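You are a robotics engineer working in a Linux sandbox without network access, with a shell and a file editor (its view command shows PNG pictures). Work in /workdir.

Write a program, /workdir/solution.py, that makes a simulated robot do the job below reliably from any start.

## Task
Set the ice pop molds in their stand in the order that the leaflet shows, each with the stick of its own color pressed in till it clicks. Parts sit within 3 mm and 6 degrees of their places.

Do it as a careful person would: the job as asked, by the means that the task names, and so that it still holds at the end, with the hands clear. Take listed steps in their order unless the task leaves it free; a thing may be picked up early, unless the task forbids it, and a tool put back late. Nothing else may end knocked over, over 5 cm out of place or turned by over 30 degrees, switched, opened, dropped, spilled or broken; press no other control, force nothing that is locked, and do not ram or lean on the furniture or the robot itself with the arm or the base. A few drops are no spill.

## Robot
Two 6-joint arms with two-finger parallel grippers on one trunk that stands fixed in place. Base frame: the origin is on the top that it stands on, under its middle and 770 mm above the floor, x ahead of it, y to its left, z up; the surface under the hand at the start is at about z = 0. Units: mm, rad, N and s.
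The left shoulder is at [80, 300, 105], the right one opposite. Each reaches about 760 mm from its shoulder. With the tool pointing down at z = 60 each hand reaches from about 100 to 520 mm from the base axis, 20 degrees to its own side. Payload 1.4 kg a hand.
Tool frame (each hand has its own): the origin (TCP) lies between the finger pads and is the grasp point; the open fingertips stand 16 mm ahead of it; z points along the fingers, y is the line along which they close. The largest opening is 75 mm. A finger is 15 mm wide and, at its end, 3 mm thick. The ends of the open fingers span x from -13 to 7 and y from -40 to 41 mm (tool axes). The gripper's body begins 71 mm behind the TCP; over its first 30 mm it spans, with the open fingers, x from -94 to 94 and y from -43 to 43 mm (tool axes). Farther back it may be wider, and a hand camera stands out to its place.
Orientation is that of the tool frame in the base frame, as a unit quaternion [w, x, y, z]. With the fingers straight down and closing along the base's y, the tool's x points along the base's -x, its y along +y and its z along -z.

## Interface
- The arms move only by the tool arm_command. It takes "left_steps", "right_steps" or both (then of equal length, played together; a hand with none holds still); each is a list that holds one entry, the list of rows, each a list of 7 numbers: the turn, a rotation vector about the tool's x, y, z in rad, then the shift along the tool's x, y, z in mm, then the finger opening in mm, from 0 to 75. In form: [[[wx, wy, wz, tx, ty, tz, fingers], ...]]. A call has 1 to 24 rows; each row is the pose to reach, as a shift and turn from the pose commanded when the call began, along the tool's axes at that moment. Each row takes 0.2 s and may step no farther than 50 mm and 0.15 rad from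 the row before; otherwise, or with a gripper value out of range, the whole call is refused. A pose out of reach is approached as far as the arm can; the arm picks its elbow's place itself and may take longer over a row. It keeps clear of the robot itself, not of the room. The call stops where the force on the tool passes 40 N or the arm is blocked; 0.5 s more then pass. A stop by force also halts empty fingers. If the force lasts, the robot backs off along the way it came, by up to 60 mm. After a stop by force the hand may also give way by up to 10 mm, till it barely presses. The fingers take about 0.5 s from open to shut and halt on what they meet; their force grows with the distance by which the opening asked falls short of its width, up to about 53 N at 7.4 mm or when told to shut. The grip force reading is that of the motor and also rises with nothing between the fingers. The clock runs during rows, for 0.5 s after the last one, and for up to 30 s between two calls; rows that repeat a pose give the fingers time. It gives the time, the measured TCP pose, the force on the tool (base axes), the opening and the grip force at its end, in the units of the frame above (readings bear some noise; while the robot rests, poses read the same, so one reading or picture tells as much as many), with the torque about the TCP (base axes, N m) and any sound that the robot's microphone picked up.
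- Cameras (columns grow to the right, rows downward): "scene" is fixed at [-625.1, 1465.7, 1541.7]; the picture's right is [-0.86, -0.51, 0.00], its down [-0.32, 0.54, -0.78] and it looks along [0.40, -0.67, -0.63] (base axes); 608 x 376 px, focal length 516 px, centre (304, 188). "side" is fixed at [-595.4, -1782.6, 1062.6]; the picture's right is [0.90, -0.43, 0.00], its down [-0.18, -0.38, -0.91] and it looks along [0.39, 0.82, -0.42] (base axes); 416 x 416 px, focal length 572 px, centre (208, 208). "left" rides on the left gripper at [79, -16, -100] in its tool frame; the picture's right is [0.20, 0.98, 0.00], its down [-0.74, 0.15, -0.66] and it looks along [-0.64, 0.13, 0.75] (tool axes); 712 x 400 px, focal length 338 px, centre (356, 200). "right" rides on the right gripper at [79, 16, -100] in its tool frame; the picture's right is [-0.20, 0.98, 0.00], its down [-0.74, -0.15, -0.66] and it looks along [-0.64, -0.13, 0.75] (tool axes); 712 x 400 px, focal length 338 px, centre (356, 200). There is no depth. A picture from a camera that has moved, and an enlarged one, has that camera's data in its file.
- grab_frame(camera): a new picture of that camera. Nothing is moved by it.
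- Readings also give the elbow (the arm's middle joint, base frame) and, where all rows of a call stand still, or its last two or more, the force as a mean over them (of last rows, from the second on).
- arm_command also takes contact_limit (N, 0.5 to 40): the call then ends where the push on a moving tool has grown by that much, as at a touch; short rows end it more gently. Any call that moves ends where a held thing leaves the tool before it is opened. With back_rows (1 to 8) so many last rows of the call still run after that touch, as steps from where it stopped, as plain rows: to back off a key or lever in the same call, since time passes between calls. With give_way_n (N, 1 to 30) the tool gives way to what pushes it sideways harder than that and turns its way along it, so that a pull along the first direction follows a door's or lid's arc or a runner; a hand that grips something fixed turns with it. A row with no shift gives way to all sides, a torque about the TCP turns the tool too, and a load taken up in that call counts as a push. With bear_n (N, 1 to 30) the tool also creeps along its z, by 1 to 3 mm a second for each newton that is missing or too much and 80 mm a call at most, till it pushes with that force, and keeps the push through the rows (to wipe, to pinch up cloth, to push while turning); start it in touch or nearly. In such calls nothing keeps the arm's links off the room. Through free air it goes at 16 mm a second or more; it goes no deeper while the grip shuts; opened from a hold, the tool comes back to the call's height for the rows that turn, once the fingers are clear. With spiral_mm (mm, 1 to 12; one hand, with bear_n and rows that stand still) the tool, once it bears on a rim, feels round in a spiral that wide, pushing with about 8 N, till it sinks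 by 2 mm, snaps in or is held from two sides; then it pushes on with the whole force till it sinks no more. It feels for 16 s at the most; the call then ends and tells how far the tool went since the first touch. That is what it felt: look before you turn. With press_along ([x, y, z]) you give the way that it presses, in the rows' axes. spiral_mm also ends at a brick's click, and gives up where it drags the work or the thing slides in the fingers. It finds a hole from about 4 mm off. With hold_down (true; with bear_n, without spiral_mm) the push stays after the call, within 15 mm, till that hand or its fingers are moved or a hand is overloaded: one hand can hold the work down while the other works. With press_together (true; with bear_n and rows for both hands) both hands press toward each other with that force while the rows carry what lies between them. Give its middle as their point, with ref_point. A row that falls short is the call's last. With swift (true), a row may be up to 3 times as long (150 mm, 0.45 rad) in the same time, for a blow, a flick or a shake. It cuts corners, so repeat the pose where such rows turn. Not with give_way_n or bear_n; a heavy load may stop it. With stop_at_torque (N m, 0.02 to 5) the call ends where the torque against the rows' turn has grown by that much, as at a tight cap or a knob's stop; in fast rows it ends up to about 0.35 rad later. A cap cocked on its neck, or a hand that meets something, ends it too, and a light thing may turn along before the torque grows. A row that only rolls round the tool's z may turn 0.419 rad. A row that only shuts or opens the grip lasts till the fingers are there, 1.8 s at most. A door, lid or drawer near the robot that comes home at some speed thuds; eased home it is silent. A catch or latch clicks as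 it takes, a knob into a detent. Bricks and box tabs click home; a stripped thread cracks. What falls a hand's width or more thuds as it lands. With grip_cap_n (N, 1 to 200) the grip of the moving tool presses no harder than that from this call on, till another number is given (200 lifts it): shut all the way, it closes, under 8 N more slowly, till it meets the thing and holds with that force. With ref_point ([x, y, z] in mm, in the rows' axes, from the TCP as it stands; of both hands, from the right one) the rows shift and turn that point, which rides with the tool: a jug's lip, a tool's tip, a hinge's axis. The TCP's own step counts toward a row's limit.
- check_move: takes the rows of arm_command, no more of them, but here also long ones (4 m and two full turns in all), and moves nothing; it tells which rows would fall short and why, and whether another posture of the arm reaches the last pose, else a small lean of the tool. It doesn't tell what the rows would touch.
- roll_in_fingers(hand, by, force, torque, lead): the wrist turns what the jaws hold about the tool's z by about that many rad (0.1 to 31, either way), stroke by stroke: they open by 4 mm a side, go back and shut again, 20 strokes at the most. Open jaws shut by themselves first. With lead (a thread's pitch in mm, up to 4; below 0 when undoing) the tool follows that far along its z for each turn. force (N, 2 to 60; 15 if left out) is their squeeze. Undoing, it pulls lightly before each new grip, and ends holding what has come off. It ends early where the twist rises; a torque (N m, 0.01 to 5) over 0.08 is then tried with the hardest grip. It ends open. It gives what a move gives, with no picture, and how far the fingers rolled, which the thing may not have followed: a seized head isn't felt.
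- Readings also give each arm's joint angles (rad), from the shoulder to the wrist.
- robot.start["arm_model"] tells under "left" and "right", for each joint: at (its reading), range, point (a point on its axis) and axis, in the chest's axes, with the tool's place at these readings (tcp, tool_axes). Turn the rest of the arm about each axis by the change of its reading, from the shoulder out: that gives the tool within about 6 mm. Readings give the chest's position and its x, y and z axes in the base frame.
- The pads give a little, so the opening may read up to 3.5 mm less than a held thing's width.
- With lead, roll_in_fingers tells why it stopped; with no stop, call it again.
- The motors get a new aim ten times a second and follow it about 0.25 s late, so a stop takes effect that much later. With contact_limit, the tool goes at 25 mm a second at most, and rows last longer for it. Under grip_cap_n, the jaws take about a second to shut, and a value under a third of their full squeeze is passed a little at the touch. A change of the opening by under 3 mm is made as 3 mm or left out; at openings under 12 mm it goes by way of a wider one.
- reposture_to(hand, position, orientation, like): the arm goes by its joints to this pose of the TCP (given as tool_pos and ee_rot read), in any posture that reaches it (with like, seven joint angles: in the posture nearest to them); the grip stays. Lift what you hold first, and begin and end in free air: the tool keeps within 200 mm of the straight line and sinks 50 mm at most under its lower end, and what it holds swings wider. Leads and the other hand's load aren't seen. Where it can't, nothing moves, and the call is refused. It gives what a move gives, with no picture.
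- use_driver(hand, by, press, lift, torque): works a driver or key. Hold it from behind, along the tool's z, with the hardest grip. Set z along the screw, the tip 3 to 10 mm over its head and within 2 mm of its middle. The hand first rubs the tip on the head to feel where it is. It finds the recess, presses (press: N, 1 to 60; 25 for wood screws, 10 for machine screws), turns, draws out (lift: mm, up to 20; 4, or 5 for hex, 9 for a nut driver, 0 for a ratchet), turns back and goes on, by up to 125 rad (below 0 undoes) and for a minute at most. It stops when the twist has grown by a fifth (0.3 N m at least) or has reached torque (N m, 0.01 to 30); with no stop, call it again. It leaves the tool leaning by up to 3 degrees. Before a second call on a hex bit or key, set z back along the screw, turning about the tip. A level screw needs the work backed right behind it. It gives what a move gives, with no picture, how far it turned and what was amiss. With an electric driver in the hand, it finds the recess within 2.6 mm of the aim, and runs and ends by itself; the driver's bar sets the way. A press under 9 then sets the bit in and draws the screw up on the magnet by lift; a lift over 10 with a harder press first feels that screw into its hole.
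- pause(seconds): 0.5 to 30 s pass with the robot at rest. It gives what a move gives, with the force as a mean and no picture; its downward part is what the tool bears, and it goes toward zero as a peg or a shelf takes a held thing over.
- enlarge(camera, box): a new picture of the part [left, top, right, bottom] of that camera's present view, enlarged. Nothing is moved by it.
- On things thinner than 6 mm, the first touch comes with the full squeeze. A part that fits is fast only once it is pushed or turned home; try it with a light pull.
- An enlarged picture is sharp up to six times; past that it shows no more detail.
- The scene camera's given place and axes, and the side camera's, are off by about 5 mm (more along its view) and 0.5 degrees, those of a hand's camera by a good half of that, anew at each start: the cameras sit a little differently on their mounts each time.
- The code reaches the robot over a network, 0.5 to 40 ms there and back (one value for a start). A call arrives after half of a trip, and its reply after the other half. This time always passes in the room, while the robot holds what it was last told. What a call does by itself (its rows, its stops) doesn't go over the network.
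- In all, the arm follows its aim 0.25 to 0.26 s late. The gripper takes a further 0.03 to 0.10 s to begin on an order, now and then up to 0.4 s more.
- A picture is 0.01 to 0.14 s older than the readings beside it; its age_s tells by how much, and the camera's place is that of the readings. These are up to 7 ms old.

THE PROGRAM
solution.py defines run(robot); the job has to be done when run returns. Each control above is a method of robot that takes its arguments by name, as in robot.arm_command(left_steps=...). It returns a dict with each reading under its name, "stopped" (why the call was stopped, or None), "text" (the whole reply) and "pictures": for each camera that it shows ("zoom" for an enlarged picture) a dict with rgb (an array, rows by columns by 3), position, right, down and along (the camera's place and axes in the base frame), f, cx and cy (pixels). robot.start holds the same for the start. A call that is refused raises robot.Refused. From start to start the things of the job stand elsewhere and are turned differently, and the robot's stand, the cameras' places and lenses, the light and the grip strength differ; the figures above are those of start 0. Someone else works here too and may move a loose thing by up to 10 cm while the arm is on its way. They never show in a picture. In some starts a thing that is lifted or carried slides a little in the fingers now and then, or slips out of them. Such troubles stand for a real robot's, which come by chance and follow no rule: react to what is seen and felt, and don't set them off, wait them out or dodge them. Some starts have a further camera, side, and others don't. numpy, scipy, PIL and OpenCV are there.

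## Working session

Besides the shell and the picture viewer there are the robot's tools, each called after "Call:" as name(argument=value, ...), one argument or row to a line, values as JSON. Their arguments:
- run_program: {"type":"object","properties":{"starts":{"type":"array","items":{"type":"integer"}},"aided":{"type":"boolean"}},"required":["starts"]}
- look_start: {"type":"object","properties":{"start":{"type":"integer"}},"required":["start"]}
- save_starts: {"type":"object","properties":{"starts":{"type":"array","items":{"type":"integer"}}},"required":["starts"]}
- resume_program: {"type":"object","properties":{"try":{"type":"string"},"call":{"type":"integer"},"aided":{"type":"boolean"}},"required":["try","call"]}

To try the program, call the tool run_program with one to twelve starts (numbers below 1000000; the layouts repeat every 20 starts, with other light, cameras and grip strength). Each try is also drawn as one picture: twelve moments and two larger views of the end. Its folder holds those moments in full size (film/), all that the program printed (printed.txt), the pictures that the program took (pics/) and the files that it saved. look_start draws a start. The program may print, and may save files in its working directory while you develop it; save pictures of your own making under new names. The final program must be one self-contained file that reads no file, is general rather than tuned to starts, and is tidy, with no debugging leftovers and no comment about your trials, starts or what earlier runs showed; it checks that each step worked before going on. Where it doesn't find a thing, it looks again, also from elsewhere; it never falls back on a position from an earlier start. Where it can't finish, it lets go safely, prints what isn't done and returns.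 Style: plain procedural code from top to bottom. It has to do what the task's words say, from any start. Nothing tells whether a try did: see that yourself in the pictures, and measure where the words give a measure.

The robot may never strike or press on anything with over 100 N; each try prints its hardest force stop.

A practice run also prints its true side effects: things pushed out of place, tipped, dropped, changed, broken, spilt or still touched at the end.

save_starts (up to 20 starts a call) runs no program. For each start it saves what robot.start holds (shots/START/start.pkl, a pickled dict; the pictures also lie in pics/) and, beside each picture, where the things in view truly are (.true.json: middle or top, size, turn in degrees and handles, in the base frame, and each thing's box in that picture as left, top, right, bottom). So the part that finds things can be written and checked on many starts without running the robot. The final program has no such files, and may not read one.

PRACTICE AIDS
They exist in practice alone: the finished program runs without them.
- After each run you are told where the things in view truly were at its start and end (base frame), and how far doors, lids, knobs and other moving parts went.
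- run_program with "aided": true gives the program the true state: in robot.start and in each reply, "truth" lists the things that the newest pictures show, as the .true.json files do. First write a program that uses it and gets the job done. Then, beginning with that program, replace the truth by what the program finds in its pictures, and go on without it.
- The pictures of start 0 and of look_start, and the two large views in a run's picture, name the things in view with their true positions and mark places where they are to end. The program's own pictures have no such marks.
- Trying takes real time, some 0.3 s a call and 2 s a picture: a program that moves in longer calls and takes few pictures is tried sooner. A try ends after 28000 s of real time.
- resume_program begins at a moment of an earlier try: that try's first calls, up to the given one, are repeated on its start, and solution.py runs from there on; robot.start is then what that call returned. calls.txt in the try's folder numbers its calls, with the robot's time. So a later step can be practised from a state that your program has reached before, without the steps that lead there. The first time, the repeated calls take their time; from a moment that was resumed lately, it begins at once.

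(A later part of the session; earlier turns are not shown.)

```bash
cd /workdir && cat src/4_map.py
```

```text
# ---------------------------------------------------------------- the map of things

NAMES = ["stand"] + [(colour, kind) for kind in SHAPES for colour in COLOURS]
STATES = 48 + 6 * len(NAMES)
WIDE = (26, 22, 17, 12, 8, 5, 3, 3)


def new_job(robot):
    arms = {hand: new_arm(robot.start, hand, 24 * k) for k, hand in enumerate(HANDS)}
    covariance = np.diag(np.r_[ARM_SPREAD, ARM_SPREAD, np.zeros(STATES - 48)] ** 2)
    return SimpleNamespace(
        robot=robot, reply=robot.start, arms=arms, covariance=covariance, things={}, rails={},
        last_seen={}, blocked=[], readings=[], order=None, done=set(), snaps=0)


def spread_of(across, up, lean, spin):
    return np.diag(np.array([across, across, up, lean * DEG, lean * DEG, spin * DEG]) ** 2)


def index_of(name):
    return 48 + 6 * NAMES.index(name) + np.arange(6)


def remember(job, name, frame, spread):
    """Put a thing on the map, forgetting what was known of it."""
    index = index_of(name)
    job.covariance[index] = job.covariance[:, index] = 0
    job.covariance[np.ix_(index, index)] = spread
    job.things[name] = frame


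def remember_on(job, name, frame, base, spread):
    """Put a thing on the map that rests on another and shares its errors."""
    remember(job, name, frame, spread)
    link = np.eye(STATES)
    link[np.ix_(index_of(name), index_of(base))] = np.eye(6)
    lever = frame[:3, 3] - job.things[base][:3, 3]
    link[np.ix_(index_of(name)[:3], index_of(base)[3:])] = np.cross(np.eye(3), lever).T
    job.covariance = link @ job.covariance @ link.T


def forget(job, name):
    job.last_seen[name] = job.things.pop(name)[:3, 3]


def twin_of(name):
    return name[0], "stick" if name[1] == "mold" else "mold"


def measure_things(job, view, camera, frames, span):
    """The edges of all mapped things in the view, nearer ones hiding those behind."""
    distance = {name: np.linalg.norm(frame[:3, 3] - camera[:3, 3])
                for name, frame in frames.items() if name != "stand"}
    hulls = {name: part_hulls(view, camera, name, frames[name]) for name in distance}
    hidden, edges = view.hidden.copy(), {}
    for name in sorted(distance, key=distance.get):
        twin = hulls.get(twin_of(name), ())
        if distance[name] < 400 and hulls[name]:
            edges[name] = part_edges(job, view, camera, name, frames[name], span, hidden, twin)
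        paint(hidden, hulls[name], 2)
    if "stand" in frames:
        edges["stand"] = stand_edges(view, camera, frames["stand"], span, view.hidden)
    return {name: found for name, found in edges.items() if len(found[0]) >= 8}


def fit_map(job, arm, view, spans, ignored):
    """Fit the camera and all mapped things to a view together; the map stays as it is."""
    prior = np.zeros((STATES + 6, STATES + 6))
    prior[:STATES, :STATES], prior[STATES:, STATES:] = job.covariance, np.diag(PLAY ** 2)
    to_camera = np.zeros((6, STATES + 6))
    to_camera[:, arm.index], to_camera[:, STATES:] = camera_slopes(arm, view.angles), np.eye(6)
    change = np.zeros(STATES + 6)
    for span in (*spans, None):
        errors = arm.errors + change[arm.index]
        camera = true_tool(arm, view.angles, errors) @ true_mount(arm, errors)
        camera = nudged(camera, change[STATES:])
        frames = {name: nudged(frame, change[index_of(name)]) for name, frame in job.things.items()}
        edges = measure_things(job, view, camera, frames, span or 3)
        if span is None:
            break
        gain, pull = np.zeros_like(prior), np.zeros(STATES + 6)
        for name, (points, normals, offsets, clear) in edges.items():
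            if name not in ignored:
                slopes = -edge_slopes(view, camera, points, normals, camera[:3, 3]) @ to_camera
                slopes[:, index_of(name)] = edge_slopes(
                    view, camera, points, normals, frames[name][:3, 3])
                weighted = slopes.T * edge_weights(offsets, clear, span)
                gain += weighted @ slopes
                pull += weighted @ offsets
        posterior = np.linalg.solve(np.eye(STATES + 6) + prior @ gain, prior)
        change = posterior @ (pull + gain @ change)
    seen = {name: (agreeing(view, camera, points, offsets, clear).mean(), len(points))
            for name, (points, _, offsets, clear) in edges.items()}
    return SimpleNamespace(errors=errors, camera=camera, frames=frames, seen=seen, change=change,
                           covariance=(posterior + posterior.T)[:STATES, :STATES] / 2)


def fits(name, share):
    return share > (0.4 if name == "stand" else 0.55)


def track(job, arm, view, spans=(10, 7, 5, 3, 3)):
    """Update the map from a view. Things that don't match their outline don't count."""
    fit = fit_map(job, arm, view, spans, ())
    misfits = [name for name, (share, _) in fit.seen.items() if not fits(name, share)]
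    if misfits:
        fit = fit_map(job, arm, view, spans, misfits)
    job.covariance = fit.covariance
    for other in job.arms.values():
        other.errors = other.errors + fit.change[other.index]
    job.things = fit.frames
    view.camera, view.seen = fit.camera, fit.seen


def confirmed(view, name, least=25):
    share, count = view.seen.get(name, (0, 0))
    return count >= least and fits(name, share)


def missed(view, name):
    """Whether a thing should show well in the view, and doesn't."""
    share, count = view.seen.get(name, (0, 0))
    return count >= 50 and share < 0.25


def take_view(job, arm):
    picture = job.robot.grab_frame(camera=arm.hand)["pictures"][arm.hand]
    angles = joint_readings(job, arm, picture_pose(picture) @ inverse(arm.stated_mount))
    mount = true_mount(arm, arm.errors)
    camera = true_tool(arm, angles, arm.errors) @ mount
    view = new_view(picture, camera, mount, job.reply[arm.hand + "_gripper_width"])
    view.angles, view.seen, view.mount = angles, {}, mount
    if arm.held is not None:
        view.fingers = view.hidden.copy()
        paint(view.hidden, part_hulls(view, mount, arm.held.name, arm.held.pose, True), 4)
    return view


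# ---------------------------------------------------------------- finding things

MIDDLE = np.array([0.0, 0.0, -35.0])
SCALE = 3  # Shapes are matched in pictures this many times smaller.


def shrunk(image):
    return cv2.blur(image.astype(np.float32), (SCALE, SCALE))[::SCALE, ::SCALE]


def colour_patches(job, view, name):
    """Patches of a part's colour that its twin doesn't explain, and where it could show at all."""
    covered, twin = view.hidden.copy(), twin_of(name)
    if twin in job.things:
        paint(covered, part_hulls(view, view.camera, twin, job.things[twin]), 3)
    unclear = sum(view.maps[colour] for colour in COLOURS if colour != name[0]) > 0.5
    unclear |= (view.value > 0.93) & (view.maps[name[0]] <= 0.5)
    free = ((view.maps[name[0]] > 0.5) & (covered == 0)).astype(np.uint8)
    count, labels, stats, middles = cv2.connectedComponentsWithStats(
        cv2.morphologyEx(free, cv2.MORPH_CLOSE, np.ones((7, 7))))
    areas = stats[:, cv2.CC_STAT_AREA]
    patches = [(shrunk(labels == label), middles[label])
               for label in 1 + np.argsort(-areas[1:])[:3] if areas[label] > 300]
    return patches, shrunk((covered == 0) * (1 - 0.7 * unclear))


def slide_outline(view, name, frame, patch, visible, slack=10):
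    """Slide a part's outline over a patch; gives the best overlap and its middle's pixel then."""
    hulls = part_hulls(view, view.camera, name, frame)
    pixel = project(view, view.camera, carried(frame, MIDDLE))
    if len(hulls) < 2 or np.ptp(np.vstack(hulls), axis=0).max() > 600:
        return 0.0, pixel
    corner = np.floor(np.vstack(hulls).min(0) / SCALE).astype(int)
    size = np.ceil(np.vstack(hulls).max(0) / SCALE).astype(int) - corner + 1
    stencil = paint(np.zeros(size[::-1], np.uint8), [hull / SCALE - corner for hull in hulls])
    window = np.float32([[1, 0, slack - corner[0]], [0, 1, slack - corner[1]]])
    covered, shown = (
        cv2.matchTemplate(cv2.warpAffine(image, window, tuple(size + 2 * slack)),
                          stencil.astype(np.float32), cv2.TM_CCORR) for image in (patch, visible))
    overlap = covered / (shown + patch.sum() - covered + 0.1 * (stencil.sum() - shown) + 1)
    row, column = np.unravel_index(np.argmax(overlap), overlap.shape)
    return overlap[row, column], pixel + SCALE * (np.array([column, row]) - slack)


def point_at_height(view, pixel, height):
    way = ray(view, pixel)
    distance = np.clip((height - view.camera[2, 3]) / min(way[2], -1e-3), 40, 700)
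    return view.camera[:3, 3] + distance * way


def standing_match(job, view, name):
    """How well a standing part can cover a patch of its colour, and its pose then."""
    patches, visible = colour_patches(job, view, name)
    height, best = STANDING_Z[name[1]], (0.0, None)
    for patch, middle in patches:
        for spin in np.arange(-90, 90, 30) * DEG:
            overlap, pixel = 1.0, middle
            for _ in range(3):
                place = point_at_height(view, pixel, height + MIDDLE[2])
                frame = pose(turn(spin * UP), (*place[:2], height))
                if overlap < 0.3 or np.linalg.norm(place - view.camera[:3, 3]) > 380:
                    break
                overlap, pixel = slide_outline(view, name, frame, patch, visible)
            else:
                best = max(best, (overlap, frame), key=lambda match: match[0])
    return best


def shows_plainly(view, fit, name):
    """Whether much of a part's outline is in the view, and matches."""
    share, count = fit.seen.get(name, (0, 0))
    whole = silhouette(view, fit.camera, shown_solids(name, fit.frames[name]))[0]
    return share > 0.6 and count > max(25, 0.44 * len(whole))


def update_parts(job, arm, view):
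    """Drop the parts that are gone from their places, and map those that stand elsewhere."""
    for name in NAMES[1:]:
        if name not in job.done and missed(view, name):
            forget(job, name)
    certain = [*job.done, arm.held and arm.held.name]
    certain += [name for name in view.seen if confirmed(view, name, 8)]
    trial = SimpleNamespace(things=dict(job.things), covariance=job.covariance.copy())
    found, spans = {}, (14, 12, 10, 8, 6, 4, 3)
    for colour in COLOURS:
        matches = [(*standing_match(job, view, (colour, kind)), (colour, kind))
                   for kind in SHAPES if (colour, kind) not in certain]
        overlap, frame, name = max(matches, key=lambda match: match[0], default=(0, None, None))
        if overlap > 0.55:
            found[name] = frame, spread_of(20, 0.3, 0.1 if name[1] == "mold" else 1, 15)
            remember(trial, name, *found[name])
    fit = fit_map(trial, arm, view, spans, ()) if found else None
    added = [name for name in found if shows_plainly(view, fit, name)]
    for name in added:
        remember(job, name, *found[name])
    if added:
        track(job, arm, view, (*spans, 3))
    job.rails.update({name: job.things[name] for name in added if name[1] == "stick"})


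def meeting_point(views, pixels):
    """Where the rays through these pixels come closest to each other."""
    ways = [ray(view, pixel) for view, pixel in zip(views, pixels)]
    flats = [np.eye(3) - np.outer(way, way) / (way @ way) for way in ways]
    places = [flat @ view.camera[:3, 3] for flat, view in zip(flats, views)]
    return np.linalg.solve(sum(flats) + 1e-9 * np.eye(3), sum(places))


def all_attitudes():
    for lean in np.arange(0, 181, 22.5) * DEG:
        for heading in np.linspace(0, 2 * np.pi, max(1, round(16 * np.sin(lean))), endpoint=False):
            for spin in np.arange(0, 180, 30) * DEG:
                yield turn(heading * UP) @ turn([0, lean, 0]) @ turn(spin * UP)


def free_pose(job, views, name, spot):
    """The pose of a part that lies near spot in any attitude, from several views, or None."""
    used, masks, pixels = [], [], []
    for view in views:
        patches, visible = colour_patches(job, view, name)
        patches = [(patch, pixel) for patch, pixel in patches if np.linalg.norm(
            np.cross(ray(view, pixel), spot - view.camera[:3, 3])) < 80]
        if patches:
            used.append(view)
            masks.append((sum(patch for patch, _ in patches), visible))
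            pixels.append(patches[0][1])
    if len(used) < 2:
        return None

    def matched(rotation, middle):
        frame = pose(rotation, middle - rotation @ MIDDLE)
        overlaps, slid = zip(*(slide_outline(view, name, frame, *mask)
                               for view, mask in zip(used, masks)))
        return np.mean(overlaps), rotation, meeting_point(used, slid)

    def edges_in(view, frame, span):
        return part_edges(job, view, view.camera, name, frame, span, view.blocked)

    middle = meeting_point(used, pixels)
    matches = [matched(rotation, middle) for rotation in all_attitudes()]
    matches = [matched(*match[1:]) for match in sorted(matches, key=lambda match: -match[0])[:40]]
    for view in used:
        view.blocked = view.hidden.copy()
        for other, frame in job.things.items():
            if other != "stand" and (other == twin_of(name) or depths(
                    view.camera, carried(frame, MIDDLE)) < depths(view.camera, middle) + 10):
                paint(view.blocked, part_hulls(view, view.camera, other, frame), 2)
    fitted = []
    for _, rotation, middle in sorted(matches, key=lambda match: -match[0])[:10]:
        share, frame = fit_body(used, pose(rotation, middle - rotation @ MIDDLE),
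                                spread_of(8, 8, 12, 12), edges_in, (12, 12, 9, 9, 6, 6, 4, 3, 3))
        overlap = np.mean([slide_outline(view, name, frame, *mask, 0)[0]
                           for view, mask in zip(used, masks)])
        fitted.append((share, overlap, frame))
    share, overlap, frame = max(fitted, key=lambda fit: fit[0] + fit[1])
    DBG(job, None, 'free', share=share, overlap=overlap, views=len(used), pose=fmt(frame), mid=carried(frame, (0, 0, -LENGTH[name[1]] / 2)), lean=lean_of(frame), truth=tru(job.reply, name))
    return frame if share > 0.55 and overlap > 0.5 else None


def find_stand(views):
    """Search the views, laid flat at the plate's height, for the pattern of its edges."""
    cell, origin = 2.0, np.array([60.0, -400.0])
    grid = np.stack(np.meshgrid(np.arange(270), np.arange(400), indexing="ij"), axis=2)
    floor = np.dstack([origin + cell * grid, np.full(grid.shape[:2], PLATE_Z)])
    slopes = np.zeros((*grid.shape[:2], 2), np.float32)
    for view in views:
        pixels = project(view, view.camera, floor)
        usable = in_sight(view.hidden | view.coloured, pixels.reshape(-1, 2)).reshape(grid.shape[:2])
        usable &= (depths(view.camera, floor) > 30) & (depths(view.camera, floor) < 400)
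        flat = cv2.GaussianBlur(sample(view.grey, pixels), (0, 0), 1.0)
        change = np.dstack(np.gradient(flat))
        usable = cv2.erode(usable.astype(np.uint8), np.ones((3, 3)))
        slopes += change / (np.linalg.norm(change, axis=2) + 0.05)[..., None] * usable[..., None]
    slopes = cv2.GaussianBlur(slopes, (0, 0), 1.0)
    best = -np.inf, None
    for spin in np.arange(-90, 90, 2) * DEG:
        rotation, stencil = turn([0, 0, spin]), np.zeros((165, 165), np.uint8)
        paint(stencil, [(STAND_BOX[:20] @ rotation.T)[:, 1::-1] / cell + 82])
        holes = [((hole + ring(24, 44, 8, 0)) @ rotation.T)[:, 1::-1] / cell + 82 for hole in HOLES]
        stencil = stencil - paint(np.zeros_like(stencil), holes)
        pattern = np.dstack(np.gradient(stencil.astype(np.float32)))
        scores = cv2.matchTemplate(slopes, pattern, cv2.TM_CCORR)
        corner = np.array(np.unravel_index(np.argmax(scores), scores.shape))
        if scores.max() > best[0]:
            best = scores.max(), pose(rotation, (*(origin + cell * (corner + 82)), PLATE_Z))
    return best[1]
```

```bash
cd /workdir && cat src/5_move.py src/6_survey.py
```

```text
# ---------------------------------------------------------------- moving

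def skin(corners, spacing=7.0):
    """Points on the edges and across the faces of a convex solid."""
    pairs = corners[ConvexHull(corners, qhull_options="QJ").simplices]
    points = [np.linspace(a, b, 2 + int(np.linalg.norm(b - a) / spacing))
              for triangle in pairs for a, b in zip(triangle, np.roll(triangle, 1, axis=0))]
    points = np.vstack([corners, *points])
    return points[np.unique(np.round(points / (spacing / 2)), axis=0, return_index=True)[1]]


def block(low, high):
    return np.array(np.meshgrid(*zip(low, high)), float).reshape(3, -1).T


# The hand with some room to spare, in the tool frame; a finger's inner face lies at y = 0.
FINGER_CUTS = [block((back, 0, z), (front, thick, z)) for z, back, front, thick in (
    (14.4, -6, 7, 2.6), (-12.7, -30, 8, 8), (-33, -63, 12, 22), (-69, -72, 12, 35))]
FINGER_SKIN = np.vstack([skin(np.vstack(pair)) for pair in zip(FINGER_CUTS, FINGER_CUTS[1:])])
BODY_SKIN = np.vstack([skin(block((-99, -48, -101), (62, 48, -66)), 20),
                       skin(block((62, -38, -128), (101, 38, -83)), 14),
                       skin(block((-45, -45, -220), (45, 45, -101)), 35)])
RAIL = block((-15, -40, MAT_Z - STANDING_Z["stick"]), (15, 40, -73))  # Under a standing stick.
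PART_SKINS = {kind: np.vstack([skin(piece) for piece in solids]) for kind, solids in SHAPES.items()}


def hand_points(opening):
    finger = FINGER_SKIN + [0, opening / 2, 0]
    return np.vstack([finger, finger * [1, -1, 1], BODY_SKIN])


def load_points(arm):
    """Points of the hand and of what it holds, in the tool frame."""
    points = hand_points(arm.opening if arm.held is None else arm.held.width)
    if arm.held is None:
        return points
    return np.vstack([points, carried(arm.held.pose, PART_SKINS[arm.held.name[1]])])


def clearance(job, points, ignored=None):
    """The least distance of the points from the mat, the sticks' rails and the mapped things."""
    least = points[:, 2].min() - MAT_Z
    points = points[points[:, 2] < 200]
    obstacles = [(frame, [RAIL]) for frame in job.rails.values()]
    obstacles += [(frame, [STAND_BOX] if name == "stand" else SHAPES[name[1]])
                  for name, frame in job.things.items() if name != ignored]
    for frame, solids in obstacles if len(points) else ():
        local = carried(inverse(frame), points)
        for piece in solids:
            outside = np.maximum(np.maximum(piece.min(0) - local, local - piece.max(0)), 0)
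            least = min(least, np.sqrt((outside ** 2).sum(1).min()))
    return least


def tip_of(arm):
    """The leading point of the hand or of what it holds, in the tool frame."""
    if arm.held is None:
        return np.array([0.0, 0.0, 15.0])
    return carried(arm.held.pose, (0, 0, -LENGTH[arm.held.name[1]]))


def between(start, end, pivot, step=30.0):
    """Poses after start up to end, along which the tool's point pivot runs straight."""
    way, twist = carried(end, pivot) - carried(start, pivot), gap(start, end)[3:]
    length = np.linalg.norm(way) + np.linalg.norm(twist) * np.linalg.norm(pivot)
    count = int(max(length / step, np.linalg.norm(twist) / 0.11)) + 1
    return [shift(*(share * way)) @ turned_about(start, carried(start, pivot), share * twist)
            for share in np.arange(1, count + 1) / count]


def rows_from(arm, start, path):
    """The rows that lead from the joint readings start through those of the path."""
    steps = [inverse(chain(arm, start)[0]) @ chain(arm, angles)[0] for angles in path]
    return np.array([[*turn_vector(step[:3, :3]), *step[:3, 3], arm.opening]
                     for step in steps]).tolist()


def send(job, arm, rows, **options):
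    """Run rows; False if the arm was stopped or fell short."""
    arm.parked = False
    try:
        job.reply = job.robot.arm_command(**{arm.hand + "_steps": [rows]}, **options)
    except job.robot.Refused as refusal:
        raise Trouble(f"a move was refused: {refusal}")
    job.snaps += "snap" in str(job.reply.get("heard"))
    went = not job.reply["stopped"] and "out of reach" not in job.reply["text"]
    if not went:
        arm.aim = None
    if arm.held is not None and (finger_gap(job, arm) < arm.held.width - 7
                                 or "left the tool" in str(job.reply["stopped"])):
        job.last_seen[arm.held.name] = (tool_now(job, arm) @ arm.held.pose)[:3, 3]
        arm.held = None
        raise Trouble("it slipped out of the fingers")
    return went


def finger_gap(job, arm):
    return job.reply[arm.hand + "_gripper_width"]


def run_path(job, arm, path, start=None):
    """Go through joint readings; False if the arm was stopped or fell short.

    Without a start the rows count from the arm as it is read, which makes up for its lag.
    """
    steps = [joint_readings(job, arm) if start is None else start]
    for angles in path:
        way = gap(chain(arm, steps[-1])[0], chain(arm, angles)[0])
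        count = int(max(np.linalg.norm(way[:3]) / 40, np.linalg.norm(way[3:]) / 0.12)) + 1
        steps += list(np.linspace(steps[-1], angles, count + 1)[1:])
    for first in range(0, len(steps) - 1, 24):
        piece = steps[first + 1:first + 25]
        if not send(job, arm, rows_from(arm, steps[first], piece)):
            return False
        arm.aim = piece[-1]
    return True


def straight_path(arm, poses, step):
    """Joint readings along straight lines through true poses."""
    if any(frame is None for frame in poses):
        raise Trouble("a pose is out of reach")
    path = [solve_joints(arm, frame, arm.errors) for start, end in zip(poses, poses[1:])
            for frame in between(start, end, tip_of(arm), step)]
    if any(angles is None for angles in path):
        raise Trouble("a pose is out of reach")
    return path


def move(job, arm, *goals, step=30.0):
    return run_path(job, arm, straight_path(arm, [tool_now(job, arm), *goals], step))


def relax(job, arm):
    """Take the arm's aim back to where it stands, so that it pushes on nothing."""
    if arm.aim is not None:
        run_path(job, arm, np.linspace(arm.aim, joint_readings(job, arm), 3)[1:], arm.aim)


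def settle(job, arm, goal, within=0.8):
    """Make up for the joints' friction till the tip is at its goal."""
    for _ in range(5):
        now = tool_now(job, arm)
        miss = np.linalg.norm(carried(goal, tip_of(arm)) - carried(now, tip_of(arm)))
        if miss < within and np.linalg.norm(gap(now, goal)[3:]) < DEG:
            break
        if not move(job, arm, goal):
            raise Trouble("the hand was stopped")


def set_fingers(job, arm, opening, **options):
    arm.opening = opening
    send(job, arm, [[0, 0, 0, 0, 0, 0, opening]], **options)


def raised(arm, frame, height=0):
    """The pose with its tip at this height or above, leaned outward if reach asks for it."""
    frame = shift(0, 0, max(0, height - carried(frame, tip_of(arm))[2])) @ frame
    return lean_to_reach(arm, frame, carried(frame, tip_of(arm)))


def backed(frame, distance):
    """The pose moved level toward the camera's side, from where it shows what lay under it."""
    way = frame[:3, 0] * [1, 1, 0]
    return shift(*(distance * way / np.linalg.norm(way))) @ frame


def way_across(arm, start, end):
    """Joint readings along a straight line or, where that leaves a joint's range, by the joints."""
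    path = [reach(arm, frame, -0.04) for frame in [start] + between(start, end, tip_of(arm), 15)]
    if any(angles is None for angles in path):
        return list(np.linspace(path[0], path[-1], 31))
    return path


def travel(job, arm, goal):
    """Go up, across and down to the goal, high enough to clear all things."""
    if goal is None:
        raise Trouble("a pose is out of reach")
    start, points = tool_now(job, arm), load_points(arm)
    tips = np.array([carried(frame, tip_of(arm)) for frame in (start, goal)])
    lowest = max(tips[:, 2].min(), 110 if np.ptp(tips[:, :2], axis=0).max() > 60 else 0)
    margins = (20, 9) if arm.held is not None and lowest >= 110 else (9,)
    for margin, height in product(margins, np.arange(lowest, max(lowest, 200) + 1, 10)):
        up, down = (raised(arm, frame, height) for frame in (start, goal))
        if up is None or down is None:
            continue
        across = way_across(arm, up, down)
        tools = [true_tool(arm, angles, arm.errors) for angles in across]
        if all(clearance(job, carried(tool, points)) > margin for tool in tools):
            path = (straight_path(arm, [start, up], 25) + across[2:-1:2] + across[-1:]
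                    + straight_path(arm, [down, goal], 25))
            if not run_path(job, arm, path):
                raise Trouble("the hand was stopped on its way")
            return
    raise Trouble("there is no free way")


def robot_agrees(job, arm, *goals):
    """Ask the robot whether its arm can take these poses without meeting its own body."""
    path = [None if goal is None else reach(arm, goal, -0.04) for goal in goals]
    if any(angles is None for angles in path):
        return False
    take_turn(job, arm)
    rows = rows_from(arm, joint_readings(job, arm), path)
    try:
        return "fall short" not in job.robot.check_move(**{arm.hand + "_steps": [rows]})["text"]
    except job.robot.Refused:
        return False


def park(job, arm):
    if not arm.parked:
        travel(job, arm, raised(arm, pointing((290, arm.side * 320, 195), 0, 20)))
        arm.parked = True


def take_turn(job, arm):
    """Clear the middle for this arm."""
    for other in job.arms.values():
        if other is not arm:
            park(job, other)


def nearest_arms(job, place):
    return sorted(job.arms.values(), key=lambda arm: np.linalg.norm(arm.points[0] - place))
# ---------------------------------------------------------------- the leaflet

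def leaflet_blobs(job, view):
    """Colour blobs that are no mapped part: colour, direction (right, up) and angular size."""
    covered = view.hidden.copy()
    for name, frame in job.things.items():
        if name != "stand":
            paint(covered, part_hulls(view, view.camera, name, frame), 2)
    blobs = []
    for colour in COLOURS:
        mask = ((view.maps[colour] > 0.5) & (covered == 0)).astype(np.uint8)
        for contour in cv2.findContours(mask, cv2.RETR_EXTERNAL, cv2.CHAIN_APPROX_NONE)[0]:
            if 30 < cv2.contourArea(contour) < 4000:
                ways = np.c_[(contour[:, 0] - view.centre) / view.focal, np.ones(len(contour))]
                ways = ways @ view.camera[:3, :3].T
                if ways[:, 0].min() > 0.2:
                    flat = np.c_[-ways[:, 1], ways[:, 2]] / ways[:, :1]
                    moments = cv2.moments(cv2.convexHull(1000 * flat.astype(np.float32)))
                    middle = np.array([moments["m10"], moments["m01"]]) / moments["m00"]
                    blobs.append((colour, middle, np.sqrt(moments["m00"])))
    return blobs


def read_leaflet(job, view):
    """The colours of the leaflet's plan from above, hole by hole, or None."""
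    blobs = leaflet_blobs(job, view)
    if len(blobs) < 8:
        return None
    colours, middles, sizes = (np.array(column) for column in zip(*blobs))
    cells = np.array([(column, row) for row in range(2) for column in range(4)], float)
    best = 0.1, None
    for middle, size in zip(middles, sizes):
        steps = middles - middle
        near = steps[np.abs(np.linalg.norm(steps, axis=1) / size - 1.8) < 0.9]
        for right in near[near[:, 0] > np.abs(near[:, 1])]:
            for down in near[-near[:, 1] > np.abs(near[:, 0])]:
                expected = middle + (cells - [1, 0]) @ [right, down]
                chosen = np.linalg.norm(expected[:, None] - middles, axis=2).argmin(1)
                if len(set(colours[chosen])) < 8:
                    continue
                plane = cv2.findHomography(cells, middles[chosen])[0]
                if plane is not None:
                    fitted = cv2.perspectiveTransform(cells[None], plane)[0]
                    miss = np.abs(fitted - middles[chosen]).max() / size
                    miss += 0.2 * np.abs(np.diff(np.log(sizes[chosen]).reshape(2, 4))).max()
                    if miss < best[0]:
                        best = miss, [str(colour) for colour in colours[chosen]]
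    return best[1]


# ---------------------------------------------------------------- looking round

# Tool poses to look from, for the left hand: x, y, z, heading and tilt.
LOOKOUTS = [(300, 300, 195, 0, 15), (215, 300, 190, 0, 12), (270, 380, 190, -10, 18),
            (290, 330, 185, -55, 22), (270, 140, 200, -60, 20), (270, 60, 195, -15, 20)]
# Further ones, for what may have fallen beside the others.
BYWAYS = [(230, 190, 195, -75, 20), (250, 30, 200, -80, 28), (220, 220, 190, 60, 15),
          (330, 370, 190, 55, 18), (370, 200, 195, 0, 20)]
WORK_AREA = np.array([(110, -560), (490, 560)])


def look(job, arm, spans=(12, 9, 6, 4, 3, 3)):
    view = take_view(job, arm)
    track(job, arm, view, spans)
    return view


def lookout(arm, x, y, z, heading, tilt):
    return raised(arm, pointing((x, arm.side * y, z), arm.side * heading, tilt))


def lock_on_stand(job, arm, views):
    """Map the stand from the views or, if the other arm has, make this arm agree with that."""
    found, errors = find_stand(views), arm.errors.copy()
    known = "stand" in job.things
    if known:
        arm.errors[12:14] += job.things["stand"][:2, 3] - found[:2, 3]
    else:
        remember(job, "stand", found, spread_of(10, 0.5, 0.1, 3))
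    share, count = fit_map(job, arm, views[-1], WIDE, NAMES[1:]).seen.get("stand", (0, 0))
    arm.knows_stand = share > 0.72 and count > 100
    if arm.knows_stand:
        track(job, arm, views[-1], WIDE)
        for name in NAMES[1:]:
            if name in job.done and not known:
                remember_seated(job, name)
    elif known:
        arm.errors = errors
    else:
        del job.things["stand"]


def survey(job, arm, lookouts):
    """Map what this hand's camera finds on its side and in the middle, and read the leaflet."""
    waiting = []
    take_turn(job, arm)
    for place in lookouts:
        travel(job, arm, lookout(arm, *place))
        waiting.append(take_view(job, arm))
        if not arm.knows_stand and place[1] < 200:
            lock_on_stand(job, arm, waiting)
        while arm.knows_stand and waiting:
            view = waiting.pop()
            track(job, arm, view, WIDE)
            update_parts(job, arm, view)
            order = read_leaflet(job, view)
            if order:
                job.readings.append(tuple(order))
            DBG(job, arm, 'survey', view=view, n=len(job.things), stand=view.seen.get('stand'))


def views_of(job, arm, spot):
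    """Look at a spot from up to three sides."""
    outward = spot - arm.points[0]
    views = []
    for aside in (-45, 45, 0, -85, 85):
        heading = np.arctan2(outward[1], outward[0]) / DEG + aside
        goal = raised(arm, backed(pointing((*spot[:2], 190), heading, 12), 70))
        if len(views) < 3 and robot_agrees(job, arm, goal):
            travel(job, arm, goal)
            views.append(look(job, arm))
            update_parts(job, arm, views[-1])
            DBG(job, arm, 'close', view=views[-1], spot=spot)
    return views


def examine(job, name, spot):
    """Find a part near a spot, however it lies."""
    views = views_of(job, nearest_arms(job, spot)[0], spot)
    frame = None if name in job.things else free_pose(job, views, name, spot)
    if frame is not None:
        remember(job, name, frame, spread_of(1.5, 1.5, 2, 2))
    return views


def sightings(job, view, name):
    """Spots in the work area where a patch of the part's colour shows."""
    spots = [point_at_height(view, pixel, 50) for _, pixel in colour_patches(job, view, name)[0]]
    return [spot for spot in spots if (np.clip(spot[:2], *WORK_AREA) == spot[:2]).all()]


def search(job, name):
    """Look for a part where it was last seen, then everywhere."""
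    tried = [job.last_seen[name]] if name in job.last_seen else []
    views = examine(job, name, tried[0]) if tried else []
    arms = nearest_arms(job, job.last_seen.get(name, np.zeros(3)))
    stops = [(arm, place) for arm in arms for place in LOOKOUTS + BYWAYS]
    while name not in job.things:
        spots = [spot for view in views for spot in sightings(job, view, name)
                 if all(np.linalg.norm((spot - other)[:2]) > 45 for other in tried)]
        if spots and len(tried) < 12:
            tried.append(spots[0])
            examine(job, name, spots[0])
        elif stops:
            arm, place = stops.pop(0)
            if robot_agrees(job, arm, lookout(arm, *place)):
                travel(job, arm, lookout(arm, *place))
                views = [look(job, arm)]
                update_parts(job, arm, views[0])
                DBG(job, arm, 'search', view=views[0], truth=tru(job.reply, name))
        else:
            raise Trouble("it can't be found")


def search_stand(job, arm):
    for name in ["stand", *job.done]:
        job.things.pop(name, None)
    arm.knows_stand = False
    for lookouts in (LOOKOUTS[3:], BYWAYS[:2] + LOOKOUTS[::-1]):
        if not arm.knows_stand:
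            survey(job, arm, lookouts)
    if not arm.knows_stand:
        raise Trouble("the stand can't be found")
```

```bash
cd /workdir && cat src/7_handle.py; cat drop.py build.sh
```

```text
# ---------------------------------------------------------------- choosing a grip

# Where on a part's axis it may be held, where that point lies between the pads, and a cost.
GRIP_POINTS = {
    "mold": [(-5, (-1.5, 0, 7), 0), (-5, (0, 0, 12), 200), (-40, (-1.5, 0, 7), 300)],
    "stick": [(-14, (-2, 0, 4), 0), (-16, (0, 0, 9), 200)],
}
# Turns of the fingers against the part's wide side, and their costs.
ASKEW = {"mold": {0: 0, 90: 30}, "stick": {0: 0, 15: 7, -15: 7, 25: 13, -25: 13, 90: 40}}
TILTS = [*np.arange(10, 45, 2.5), *range(45, 121, 5), *range(-120, 10, 10)]
# Ways into a seat, the best first: height of letting go, room for the joints, turns of the part.
ENTRIES = {
    "mold": [(8, 0.05, [0]), (30, 0.05, [0])],
    "stick": [(8, 0.3, [0]), (8, 0.18, [0]), (8, 0.05, [0]), (30, 0.1, [0, 25, -25, 50, -50])],
}
MOUTH = {"mold": COLLAR, "stick": TRAY}
HALF_TURN = np.diag([-1.0, -1.0, 1.0, 1.0])


def seat_of(job, name):
    """Where a part belongs."""
    seat = job.things["stand"] @ shift(*(HOLES[job.order.index(name[0])] + COLLAR * UP))
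    if name[1] == "stick":
        mold = job.things.get(twin_of(name), seat)
        seat = (mold if mold[:3, 0] @ seat[:3, 0] > 0 else mold @ HALF_TURN) @ shift(0, 0, TRAY)
    return seat


def remember_seated(job, name):
    if name[1] == "mold":
        remember_on(job, name, seat_of(job, name), "stand", spread_of(0.4, 0.1, 0.2, 0.7))
    else:
        remember_on(job, name, seat_of(job, name), twin_of(name), spread_of(0.7, 0.5, 0.7, 1.5))


def in_seat(job, name, frame, up, across):
    """Whether a part at this pose stands no farther than that from its seat."""
    offset = inverse(seat_of(job, name)) @ frame
    return offset[2, 3] < up and np.linalg.norm(offset[:2, 3]) < across and lean_of(offset) < 30


def grips(kind):
    """Ways to hold a part, the best first: tool poses in its frame, and the width held."""
    found = []
    for height, pad, base_cost in GRIP_POINTS[kind]:
        girth = PART_SKINS[kind][np.abs(PART_SKINS[kind][:, 2] - height) < 7]
        for askew, cost in ASKEW[kind].items():
            for tilt in TILTS:
                plain = askew % 90 == 0 and tilt % 10 == 0
                for heading in (askew, askew + 180) if plain or not base_cost else ():
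                    rotation = pointing((0, 0, 0), heading, tilt)[:3, :3]
                    found.append(SimpleNamespace(
                        pose=pose(rotation, height * UP - rotation @ pad), plain=plain,
                        width=np.ptp(girth @ rotation[:, 1]),
                        cost=base_cost + cost + max(tilt - 20, min(80 - 4 * tilt, 70 - tilt / 2))))
    return sorted(found, key=lambda grip: grip.cost)


def has_room(job, arm, tool, opening, ignored=None, room=0.05):
    """Whether the hand, opened this far, fits at a pose and the arm gets there."""
    return (tool[2, 2] < -0.25 and carried(tool, BODY_SKIN)[:, 2].min() > MAT_Z + 3
            and all(np.abs(gap(tool, other) * [1, 1, 1, 80, 80, 80]).max() > 12 for other in job.blocked)
            and clearance(job, carried(tool, hand_points(opening)), ignored) > 2
            and reach(arm, tool, room) is not None)


def hover(tool):
    return shift(0, 0, 36) @ tool @ shift(0, 0, -14)


def fits_at(job, arm, grip, frame, ignored=None, room=0.05):
    tool = frame @ grip.pose
    return all(has_room(job, arm, goal, grip.width + 20, ignored, room)
               for goal in (tool, hover(tool)))


def agreed_at(job, arm, grip, frame):
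    tool = frame @ grip.pose
    return robot_agrees(job, arm, raised(arm, tool, tool[2, 3] + 90), shift(0, 0, -8) @ tool)


def seating_turn(job, name, arm, grip, height, room, spins):
    """A turn of the part about its axis with which this grip can enter the seat, or None."""
    for spin in (spin + half for spin in spins for half in (0, 180)):
        flip = pose(turn(spin * DEG * UP))
        frame = seat_of(job, name) @ flip @ shift(0, 0, height)
        if has_room(job, arm, frame @ grip.pose, grip.width + 9, name, room) and agreed_at(
                job, arm, grip, frame):
            return flip
    return None


def plan_seating(job, name):
    """An arm and a grip that suit the part both where it is and at its seat, or None."""
    frame = job.things[name]
    holds = [(arm, grip) for grip in grips(name[1]) for arm in nearest_arms(job, frame[:3, 3])]
    for height, room, spins in ENTRIES[name[1]]:
        for arm, grip in list(holds):
            if not fits_at(job, arm, grip, frame):
                holds = [hold for hold in holds if hold[0] is not arm or hold[1] is not grip]
                continue
            flip = seating_turn(job, name, arm, grip, height, room, spins)
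            if flip is not None and agreed_at(job, arm, grip, frame):
                return arm, grip, flip, height
    return None


def resting_poses(job, name):
    """Poses in which a part could be put down on the mat beside the stand, clear of all else."""
    points = PART_SKINS[name[1]]
    spots = [(-110, y, 0) for y in range(-130, 171, 60)]
    spots += [(x, y, 0) for x in (-100, -35, 30) for y in (230, 290, 350)]
    spots = sorted(carried(job.things["stand"], spots),
                   key=lambda spot: np.linalg.norm(spot - job.things[name][:3, 3]))
    attitudes = {"mold": [(0, 0, 0), (0, 86, 0), (85, 0, 0)], "stick": [(0, 78, 0)]}[name[1]]
    rests = []
    for attitude in attitudes:
        for spot in spots:
            for heading in np.arange(0, 360, 30) * DEG:
                rotation = turn(heading * UP) @ turn(np.array(attitude) * DEG)
                frame = pose(rotation, spot - rotation @ MIDDLE)
                frame[2, 3] += MAT_Z - carried(frame, points)[:, 2].min()
                if clearance(job, carried(shift(0, 0, 12) @ frame, points), name) > 10:
                    rests.append(frame)
    return rests


def first_match(job, name, holds, frames):
    """The first of these holds and part poses that suit each other, or None."""
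    for frame in frames:
        for arm, grip in holds:
            for target in (frame, frame @ HALF_TURN):
                if fits_at(job, arm, grip, target, name, 0.12) and agreed_at(job, arm, grip, target):
                    return arm, grip, target
    return None


def plan_turning(job, name):
    """An arm, a grip and a pose to put the part down in, from which it is seated sooner."""
    frame, rests = job.things[name], resting_poses(job, name)
    holds = [(arm, grip) for grip in grips(name[1]) if grip.plain
             for arm in nearest_arms(job, frame[:3, 3])]
    now = [hold for hold in holds if fits_at(job, *hold, frame) and agreed_at(job, *hold, frame)]
    later = [hold for hold in holds
             if now and seating_turn(job, name, *hold, *ENTRIES[name[1]][-1]) is not None]
    for last_chance in (False, True):
        useful = []
        for rest in rests:
            if first_match(job, name, later, [rest]):
                plan = first_match(job, name, now, [rest])
                if plan:
                    return plan
                if lean_of(rest) < 1:
                    useful.append(rest)
        later = [hold for hold in holds if not last_chance and first_match(job, name, [hold], useful)]
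    job.stuck.add(name)
    raise Trouble("no grip suits it")


# ---------------------------------------------------------------- taking and placing parts

SQUEEZE = {"mold": 18, "stick": 200}
STIFFNESS = np.array([80.0, 80, 80, 10, 10, 10])  # N m per rad


def check_part(job, arm, name):
    view = look(job, arm)
    DBG(job, arm, 'check', view=view, seen=view.seen.get(name), err=terr(job, name))
    share, count = view.seen.get(name, (0, 0))
    before = {other: frame[:3, 3] for other, frame in job.things.items()}
    if count > 12 and share < 0.45:
        forget(job, name)
    update_parts(job, arm, view)
    if any(other not in job.things or np.linalg.norm(job.things[other][:3, 3] - place) > 6
           for other, place in before.items()):
        raise Trouble("something is not where it was")


def pick(job, arm, name, grip):
    def goal():
        return job.things[name] @ grip.pose

    take_turn(job, arm)
    arm.opening = grip.width + 20
    travel(job, arm, raised(arm, hover(goal())))
    check_part(job, arm, name)
    went = move(job, arm, shift(0, 0, 25) @ goal(), goal(), step=15)
    if not went or np.linalg.norm(gap(tool_now(job, arm), goal())[:3]) > 11:
        job.blocked.append(goal())
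        forget(job, name)
        raise Trouble("the hand was stopped")
    check_part(job, arm, name)
    settle(job, arm, goal(), 1.2)
    set_fingers(job, arm, 0, grip_cap_n=SQUEEZE[name[1]])
    frame = job.things[name]
    forget(job, name)
    if abs(finger_gap(job, arm) - grip.width) > 4.5:
        set_fingers(job, arm, grip.width + 20)
        raise Trouble("the fingers missed it")
    arm.held = SimpleNamespace(name=name, width=grip.width, source=frame, snaps=job.snaps,
                               pose=inverse(tool_now(job, arm)) @ frame, flip=np.eye(4))


def lift(job, arm, height):
    if not move(job, arm, raised(arm, shift(0, 0, height) @ tool_now(job, arm)), step=14):
        raise Trouble("the lift was stopped")


def let_go(job, arm, extra):
    """Open by extra and draw the hand straight up."""
    held, arm.held = arm.held, None
    job.last_seen[held.name] = carried(tool_now(job, arm) @ held.pose, MIDDLE)
    set_fingers(job, arm, held.width + extra)
    lift(job, arm, 42)


def put_down(job, arm, target):
    goal = target @ inverse(arm.held.pose)
    travel(job, arm, raised(arm, shift(0, 0, 42) @ goal))
    settle(job, arm, raised(arm, shift(0, 0, 40) @ goal), 1.2)
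    move(job, arm, shift(0, 0, 2) @ goal, step=10)
    let_go(job, arm, 15)


def look_at_load(job, arm):
    """See whether the part has slid in the fingers, and update the map from the same picture."""
    view, held = take_view(job, arm), arm.held
    mold = held.name[0], "mold"
    twin = part_hulls(view, view.camera, mold, job.things[mold]) if mold in job.things else ()
    from_hand = [SimpleNamespace(**{**vars(view), "camera": view.mount})]

    def edges_in(view, frame, span):
        return part_edges(job, view, view.camera, held.name, frame, span, view.fingers, twin, True)

    share, frame = fit_body(from_hand, held.pose, spread_of(0.4, 0.4, 0.3, 0.3), edges_in, (4, 3, 3))
    best = max(share + 0.1, 0.6), held.pose
    slid = np.diag(np.array([3, 0.7, 3, DEG, 5 * DEG, DEG]) ** 2)
    slid[3:, 3:] += np.outer(held.pose[:3, 2], held.pose[:3, 2]) * (4 * DEG) ** 2
    for swing in (0, -12, 12, -25, 25):
        if best[0] < 0.9:
            start = turned_about(held.pose, 5 * UP, (0, swing * DEG, 0))
            fit = fit_body(from_hand, start, slid, edges_in, WIDE[2:])
            best = max(best, fit, key=lambda fit: fit[0])
    DBG(job, arm, 'held', view=view, tight=share, best=best[0], change=gap(held.pose, best[1]) * [1, 1, 1, 57, 57, 57])
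    held.pose = best[1]
    paint(view.hidden, part_hulls(view, view.mount, held.name, held.pose, True), 4)
    track(job, arm, view)
    DBG(job, arm, 'inhand', err=terr(job, held.name, arm), stand=view.seen.get('stand'), mold=view.seen.get(mold), support=stand_support(job, view))
    return view


def stand_support(job, view):
    """The share of the outlines of the stand and of the parts in it that the view bears out."""
    seen = [view.seen[name] for name in ["stand", *job.done] if name in view.seen]
    return sum(share * count for share, count in seen) / max(sum(count for _, count in seen), 40)


def over_seat(job, arm, height, twist=0):
    """The tool pose that holds the part this far above its seat, leaned about the mouth."""
    seat = seat_of(job, arm.held.name) @ arm.held.flip @ pose(turn(twist * DEG * UP))
    mouth = carried(seat, (0, 0, -MOUTH[arm.held.name[1]]))
    goal = lean_to_reach(arm, seat @ shift(0, 0, height) @ inverse(arm.held.pose), mouth, 24)
    if goal is None:
        raise Trouble("its seat is out of reach")
    return goal


def height_over_seat(job, arm):
    return (inverse(seat_of(job, arm.held.name)) @ tool_now(job, arm) @ arm.held.pose)[2, 3]


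def enter_seat(job, arm, last, enough):
    """Carry the part over its seat and lower it to last above it, or at least to enough."""
    kind = arm.held.name[1]
    depth = LENGTH[kind] - MOUTH[kind]
    for _ in range(4):
        travel(job, arm, raised(arm, backed(over_seat(job, arm, depth + 24), 45)))
        if stand_support(job, look_at_load(job, arm)) < 0.45:
            DBG(job, arm, '!! stand doubted')
            search_stand(job, arm)
            continue
        travel(job, arm, over_seat(job, arm, depth + 20))
        settle(job, arm, over_seat(job, arm, depth + 6), 1.2)
        move(job, arm, over_seat(job, arm, depth - 14), step=12)
        DBG(job, arm, 'entered', h=height_over_seat(job, arm) - depth, err=terr(job, arm.held.name, arm))
        if height_over_seat(job, arm) < depth - 4:
            move(job, arm, *[over_seat(job, arm, height)
                             for height in np.linspace(depth - 24, last, 5)], step=12)
        DBG(job, arm, 'lowered', h=height_over_seat(job, arm), err=terr(job, arm.held.name, arm))
        if height_over_seat(job, arm) > last + 4:
            relax(job, arm)
        if height_over_seat(job, arm) < enough:
            return
        lift(job, arm, depth + 24 - height_over_seat(job, arm))
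    raise Trouble("it does not go in")


def bearing(job, arm, height, force, twist=0):
    """Joint aims that push the stick down: each soft joint is aimed beyond by what it will give."""
    angles = reach(arm, over_seat(job, arm, height, twist))
    tool, axes, points = chain(arm, angles)
    spot = carried(tool @ arm.held.pose, (0, 0, -TRAY))
    return angles + np.cross(axes, spot - points) @ -UP * force / 1000 / STIFFNESS


def clicked(job, arm):
    return job.snaps > arm.held.snaps


def press(job, arm, force):
    """Push the stick on by up to 10 mm and twist it a little if it is down; gives the way made."""
    height = max(height_over_seat(job, arm), 0)
    first, last = bearing(job, arm, height, 0), bearing(job, arm, max(height - 10, 0), force)
    went = run_path(job, arm, [*np.linspace(first, last, 8), last])
    DBG(job, arm, 'press %d 0' % force, h0=height, h=height_over_seat(job, arm), F=job.reply[arm.hand + '_force'], heard=job.reply.get('heard'), stop=job.reply['stopped'], truth=tru(job.reply, arm.held.name))
    for twist in (2, 4, 6, 1, -2, -4, -6, -1) if height < 3 and force > 20 else ():
        if went and not clicked(job, arm):
            went = run_path(job, arm, [bearing(job, arm, 0, force, twist)], arm.aim)
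            DBG(job, arm, 'press %d %d' % (force, twist), h=height_over_seat(job, arm), F=job.reply[arm.hand + '_force'], heard=job.reply.get('heard'), stop=job.reply['stopped'], truth=tru(job.reply, arm.held.name))
    relax(job, arm)
    return height - max(height_over_seat(job, arm), 0)


def press_till_click(job, arm, strongest):
    if height_over_seat(job, arm) < 20 and not clicked(job, arm):
        move(job, arm, over_seat(job, arm, 0), step=5)
        relax(job, arm)
    force = 10
    while not clicked(job, arm):
        if force > strongest:
            raise Trouble("it does not click")
        low = height_over_seat(job, arm) < 3
        way = press(job, arm, force)
        if low or (way < 4 and height_over_seat(job, arm) > 3):
            force += 6


def check_seat(job, arm, name):
    """See from close by, and if need be from farther back, that the part is at its seat."""
    remember_seated(job, name)
    for back in (0, 30, 30):
        if back:
            travel(job, arm, raised(arm, backed(tool_now(job, arm), back)))
        view = look(job, arm)
        DBG(job, arm, 'seated', view=view, seen=view.seen.get(name), err=terr(job, name))
        if confirmed(view, name, 15):
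            return
    forget(job, name)
    raise Trouble("it is not seen at its seat")


def seat_part(job, name, attempt):
    """Bring a part to its seat or, if no grip suits that yet, into a better pose."""
    plan = plan_seating(job, name)
    if plan is None:
        arm, grip, target = plan_turning(job, name)
        DBG(job, arm, '!! turning %s %s' % name, hand=arm.hand, tilt=180 - lean_of(grip.pose), cost=grip.cost, target=fmt(target), tool=fmt(target @ grip.pose))
        pick(job, arm, name, grip)
        lift(job, arm, 42)
        put_down(job, arm, target)
        return
    arm, grip, flip, height = plan
    DBG(job, arm, '== %s %s' % name, hand=arm.hand, tilt=180 - lean_of(grip.pose), askew=yaw(grip.pose), width=grip.width, height=height, flip=yaw(flip), cost=grip.cost)
    pick(job, arm, name, grip)
    arm.held.flip, source = flip, arm.held.source
    if name[1] == "mold" or not in_seat(job, name, source, 35, 15):
        lift(job, arm, 42)
        enter_seat(job, arm, height, height + 7 if name[1] == "mold" else max(32, height + 12))
    if name[1] == "mold":
        let_go(job, arm, 9)
        check_seat(job, arm, name)
        job.done.add(name)
    elif height > 8 or lean_of(source) > 30:
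        let_go(job, arm, 20)
    else:
        if 5 < height_over_seat(job, arm) < 13:
            settle(job, arm, over_seat(job, arm, 8))
        press_till_click(job, arm, 28 + 6 * min(attempt, 2))
        job.done.add(name)
        let_go(job, arm, 20)
        check_seat(job, arm, name)


# ---------------------------------------------------------------- the job

def get_clear(job):
    """After trouble, put back what a hand still holds, unless that is in its seat, and go up."""
    for arm in job.arms.values():
        if not arm.parked:
            relax(job, arm)
            if arm.held is not None:
                frame = tool_now(job, arm) @ arm.held.pose
                if "stand" in job.things and in_seat(job, arm.held.name, frame, 50, 25):
                    let_go(job, arm, 15)
                else:
                    put_down(job, arm, arm.held.source)
            if tool_now(job, arm)[2, 3] < 180:
                lift(job, arm, 180 - tool_now(job, arm)[2, 3])


def attempted(step, job, *details):
    """Run a step; after trouble, bring the hands to safety and give False."""
    try:
        step(job, *details)
        return True
    except Trouble as trouble:
        DBG(job, None, '!! %s %s: %s' % (step.__name__, details[:1] if step is not survey else '', trouble), stop=str(job.reply['stopped'])[:70], truth=details and isinstance(details[0], tuple) and tru(job.reply, details[0]))
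        if step is not get_clear:
            attempted(get_clear, job)
        return False


def prepare(job):
    """Find each hand camera's place, map the table and read the leaflet."""
    for hand, arm in job.arms.items():
        known = calibrate_mount(arm, job.reply_start["pictures"][hand], finger_gap(job, arm))
        for x in (380, 300, 220):
            if x == 380 or not known:
                move(job, arm, pointing((x, 300 * arm.side, 195), 0, 25))
                known = known or calibrate_mount(
                    arm, job.robot.grab_frame(camera=hand)["pictures"][hand], finger_gap(job, arm))
        arm.parked = True
    for lookouts in (LOOKOUTS, BYWAYS + LOOKOUTS):
        for arm in job.arms.values():
            if not arm.knows_stand or not job.readings:
                survey(job, arm, lookouts)


def complete_map(job, name):
    """Look for the parts that are off the map, since they may be in the way."""
    for other in NAMES[1:]:
        if other in job.done and other not in job.things:
            remember_seated(job, other)
    for other in [name] + [other for other in NAMES[1:] if other not in job.lost]:
        if other not in job.things and not attempted(search, job, other):
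            job.lost.add(other)


def do_part(job, name):
    """Try till a part is in its seat; give up for now if it isn't found or can't be held."""
    for attempt in range(8):
        complete_map(job, name)
        if name not in job.things:
            return
        if name[1] == "mold" and in_seat(job, name, job.things[name], 3, 3):
            job.done.add(name)
        else:
            attempted(seat_part, job, name, attempt)
        if name in job.done or name in job.stuck:
            return


def work(job):
    job.reply_start, job.lost = job.robot.start, set()
    prepare(job)
    job.order = list(max(set(job.readings), key=job.readings.count))
    DBG(job, None, 'surveyed', missing=[n for n in NAMES if n not in job.things], readings=len(job.readings), kinds=len(set(job.readings)))
    molds = [(colour, "mold") for colour in job.order[3::-1] + job.order[:3:-1]]
    sticks = [(colour, "stick") for colour in job.order]
    for names in (molds, molds, sticks, molds + sticks):
        job.stuck = set()
        for name in names:
            if name not in job.done and (name[1] == "mold" or twin_of(name) in job.done):
                do_part(job, name)
    for arm in job.arms.values():
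        attempted(park, job, arm)
    print('not done:', [n for n in NAMES[1:] if n not in job.done])

_DROP = dict(p=%(p)s, kinds=%(kinds)r, seed=%(seed)d)
_send0, _dropped, _rng = send, set(), []
def send(job, arm, rows, **options):
    if not _rng: _rng.append(np.random.default_rng(_DROP['seed'] + int(abs(job.robot.start['left_tool_pos'][0] * 10 + job.robot.start['right_tool_pos'][1] * 1000))))
    rng = _rng[0]
    import inspect
    names = [f.function for f in inspect.stack(0)[:5]]
    if arm.held is not None and 'travel' in names and 'enter_seat' in names and len(rows) >= 5 and arm.held.name not in _dropped and arm.held.name[1] in _DROP['kinds']:
        _dropped.add(arm.held.name)
        if rng.random() < _DROP['p']:
            k = int(rng.integers(1, len(rows)))
            cut = [list(r) for r in rows[:k + 2]]
            for r in cut[k:]: r[6] = arm.held.width + 12
            job.robot.arm_command(**{arm.hand + '_steps': [cut]})
            job.reply = job.robot.arm_command(**{arm.hand + '_steps': [[[0, 0, 0, 0, 0, 0, 0]]]})
            DBG(job, arm, '!! DROP %%s %%s' %% arm.held.name, k=k, n=len(rows), at=job.reply[arm.hand + '_tool_pos'], truth=tru(job.reply, arm.held.name))
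            arm.aim = None
            return _send0(job, arm, [[0, 0, 0, 0, 0, 0, 0]])
    return _send0(job, arm, rows, **options)
#!/bin/bash
# concatenates the parts into core.py
cd /workdir
python3 - <<'PY'
import glob
parts=[open(f).read().strip('\n') for f in sorted(glob.glob('src/[0-9]_*.py'))]
open('core.py','w').write('\n\n\n'.join(parts)+'\n')
PY
```

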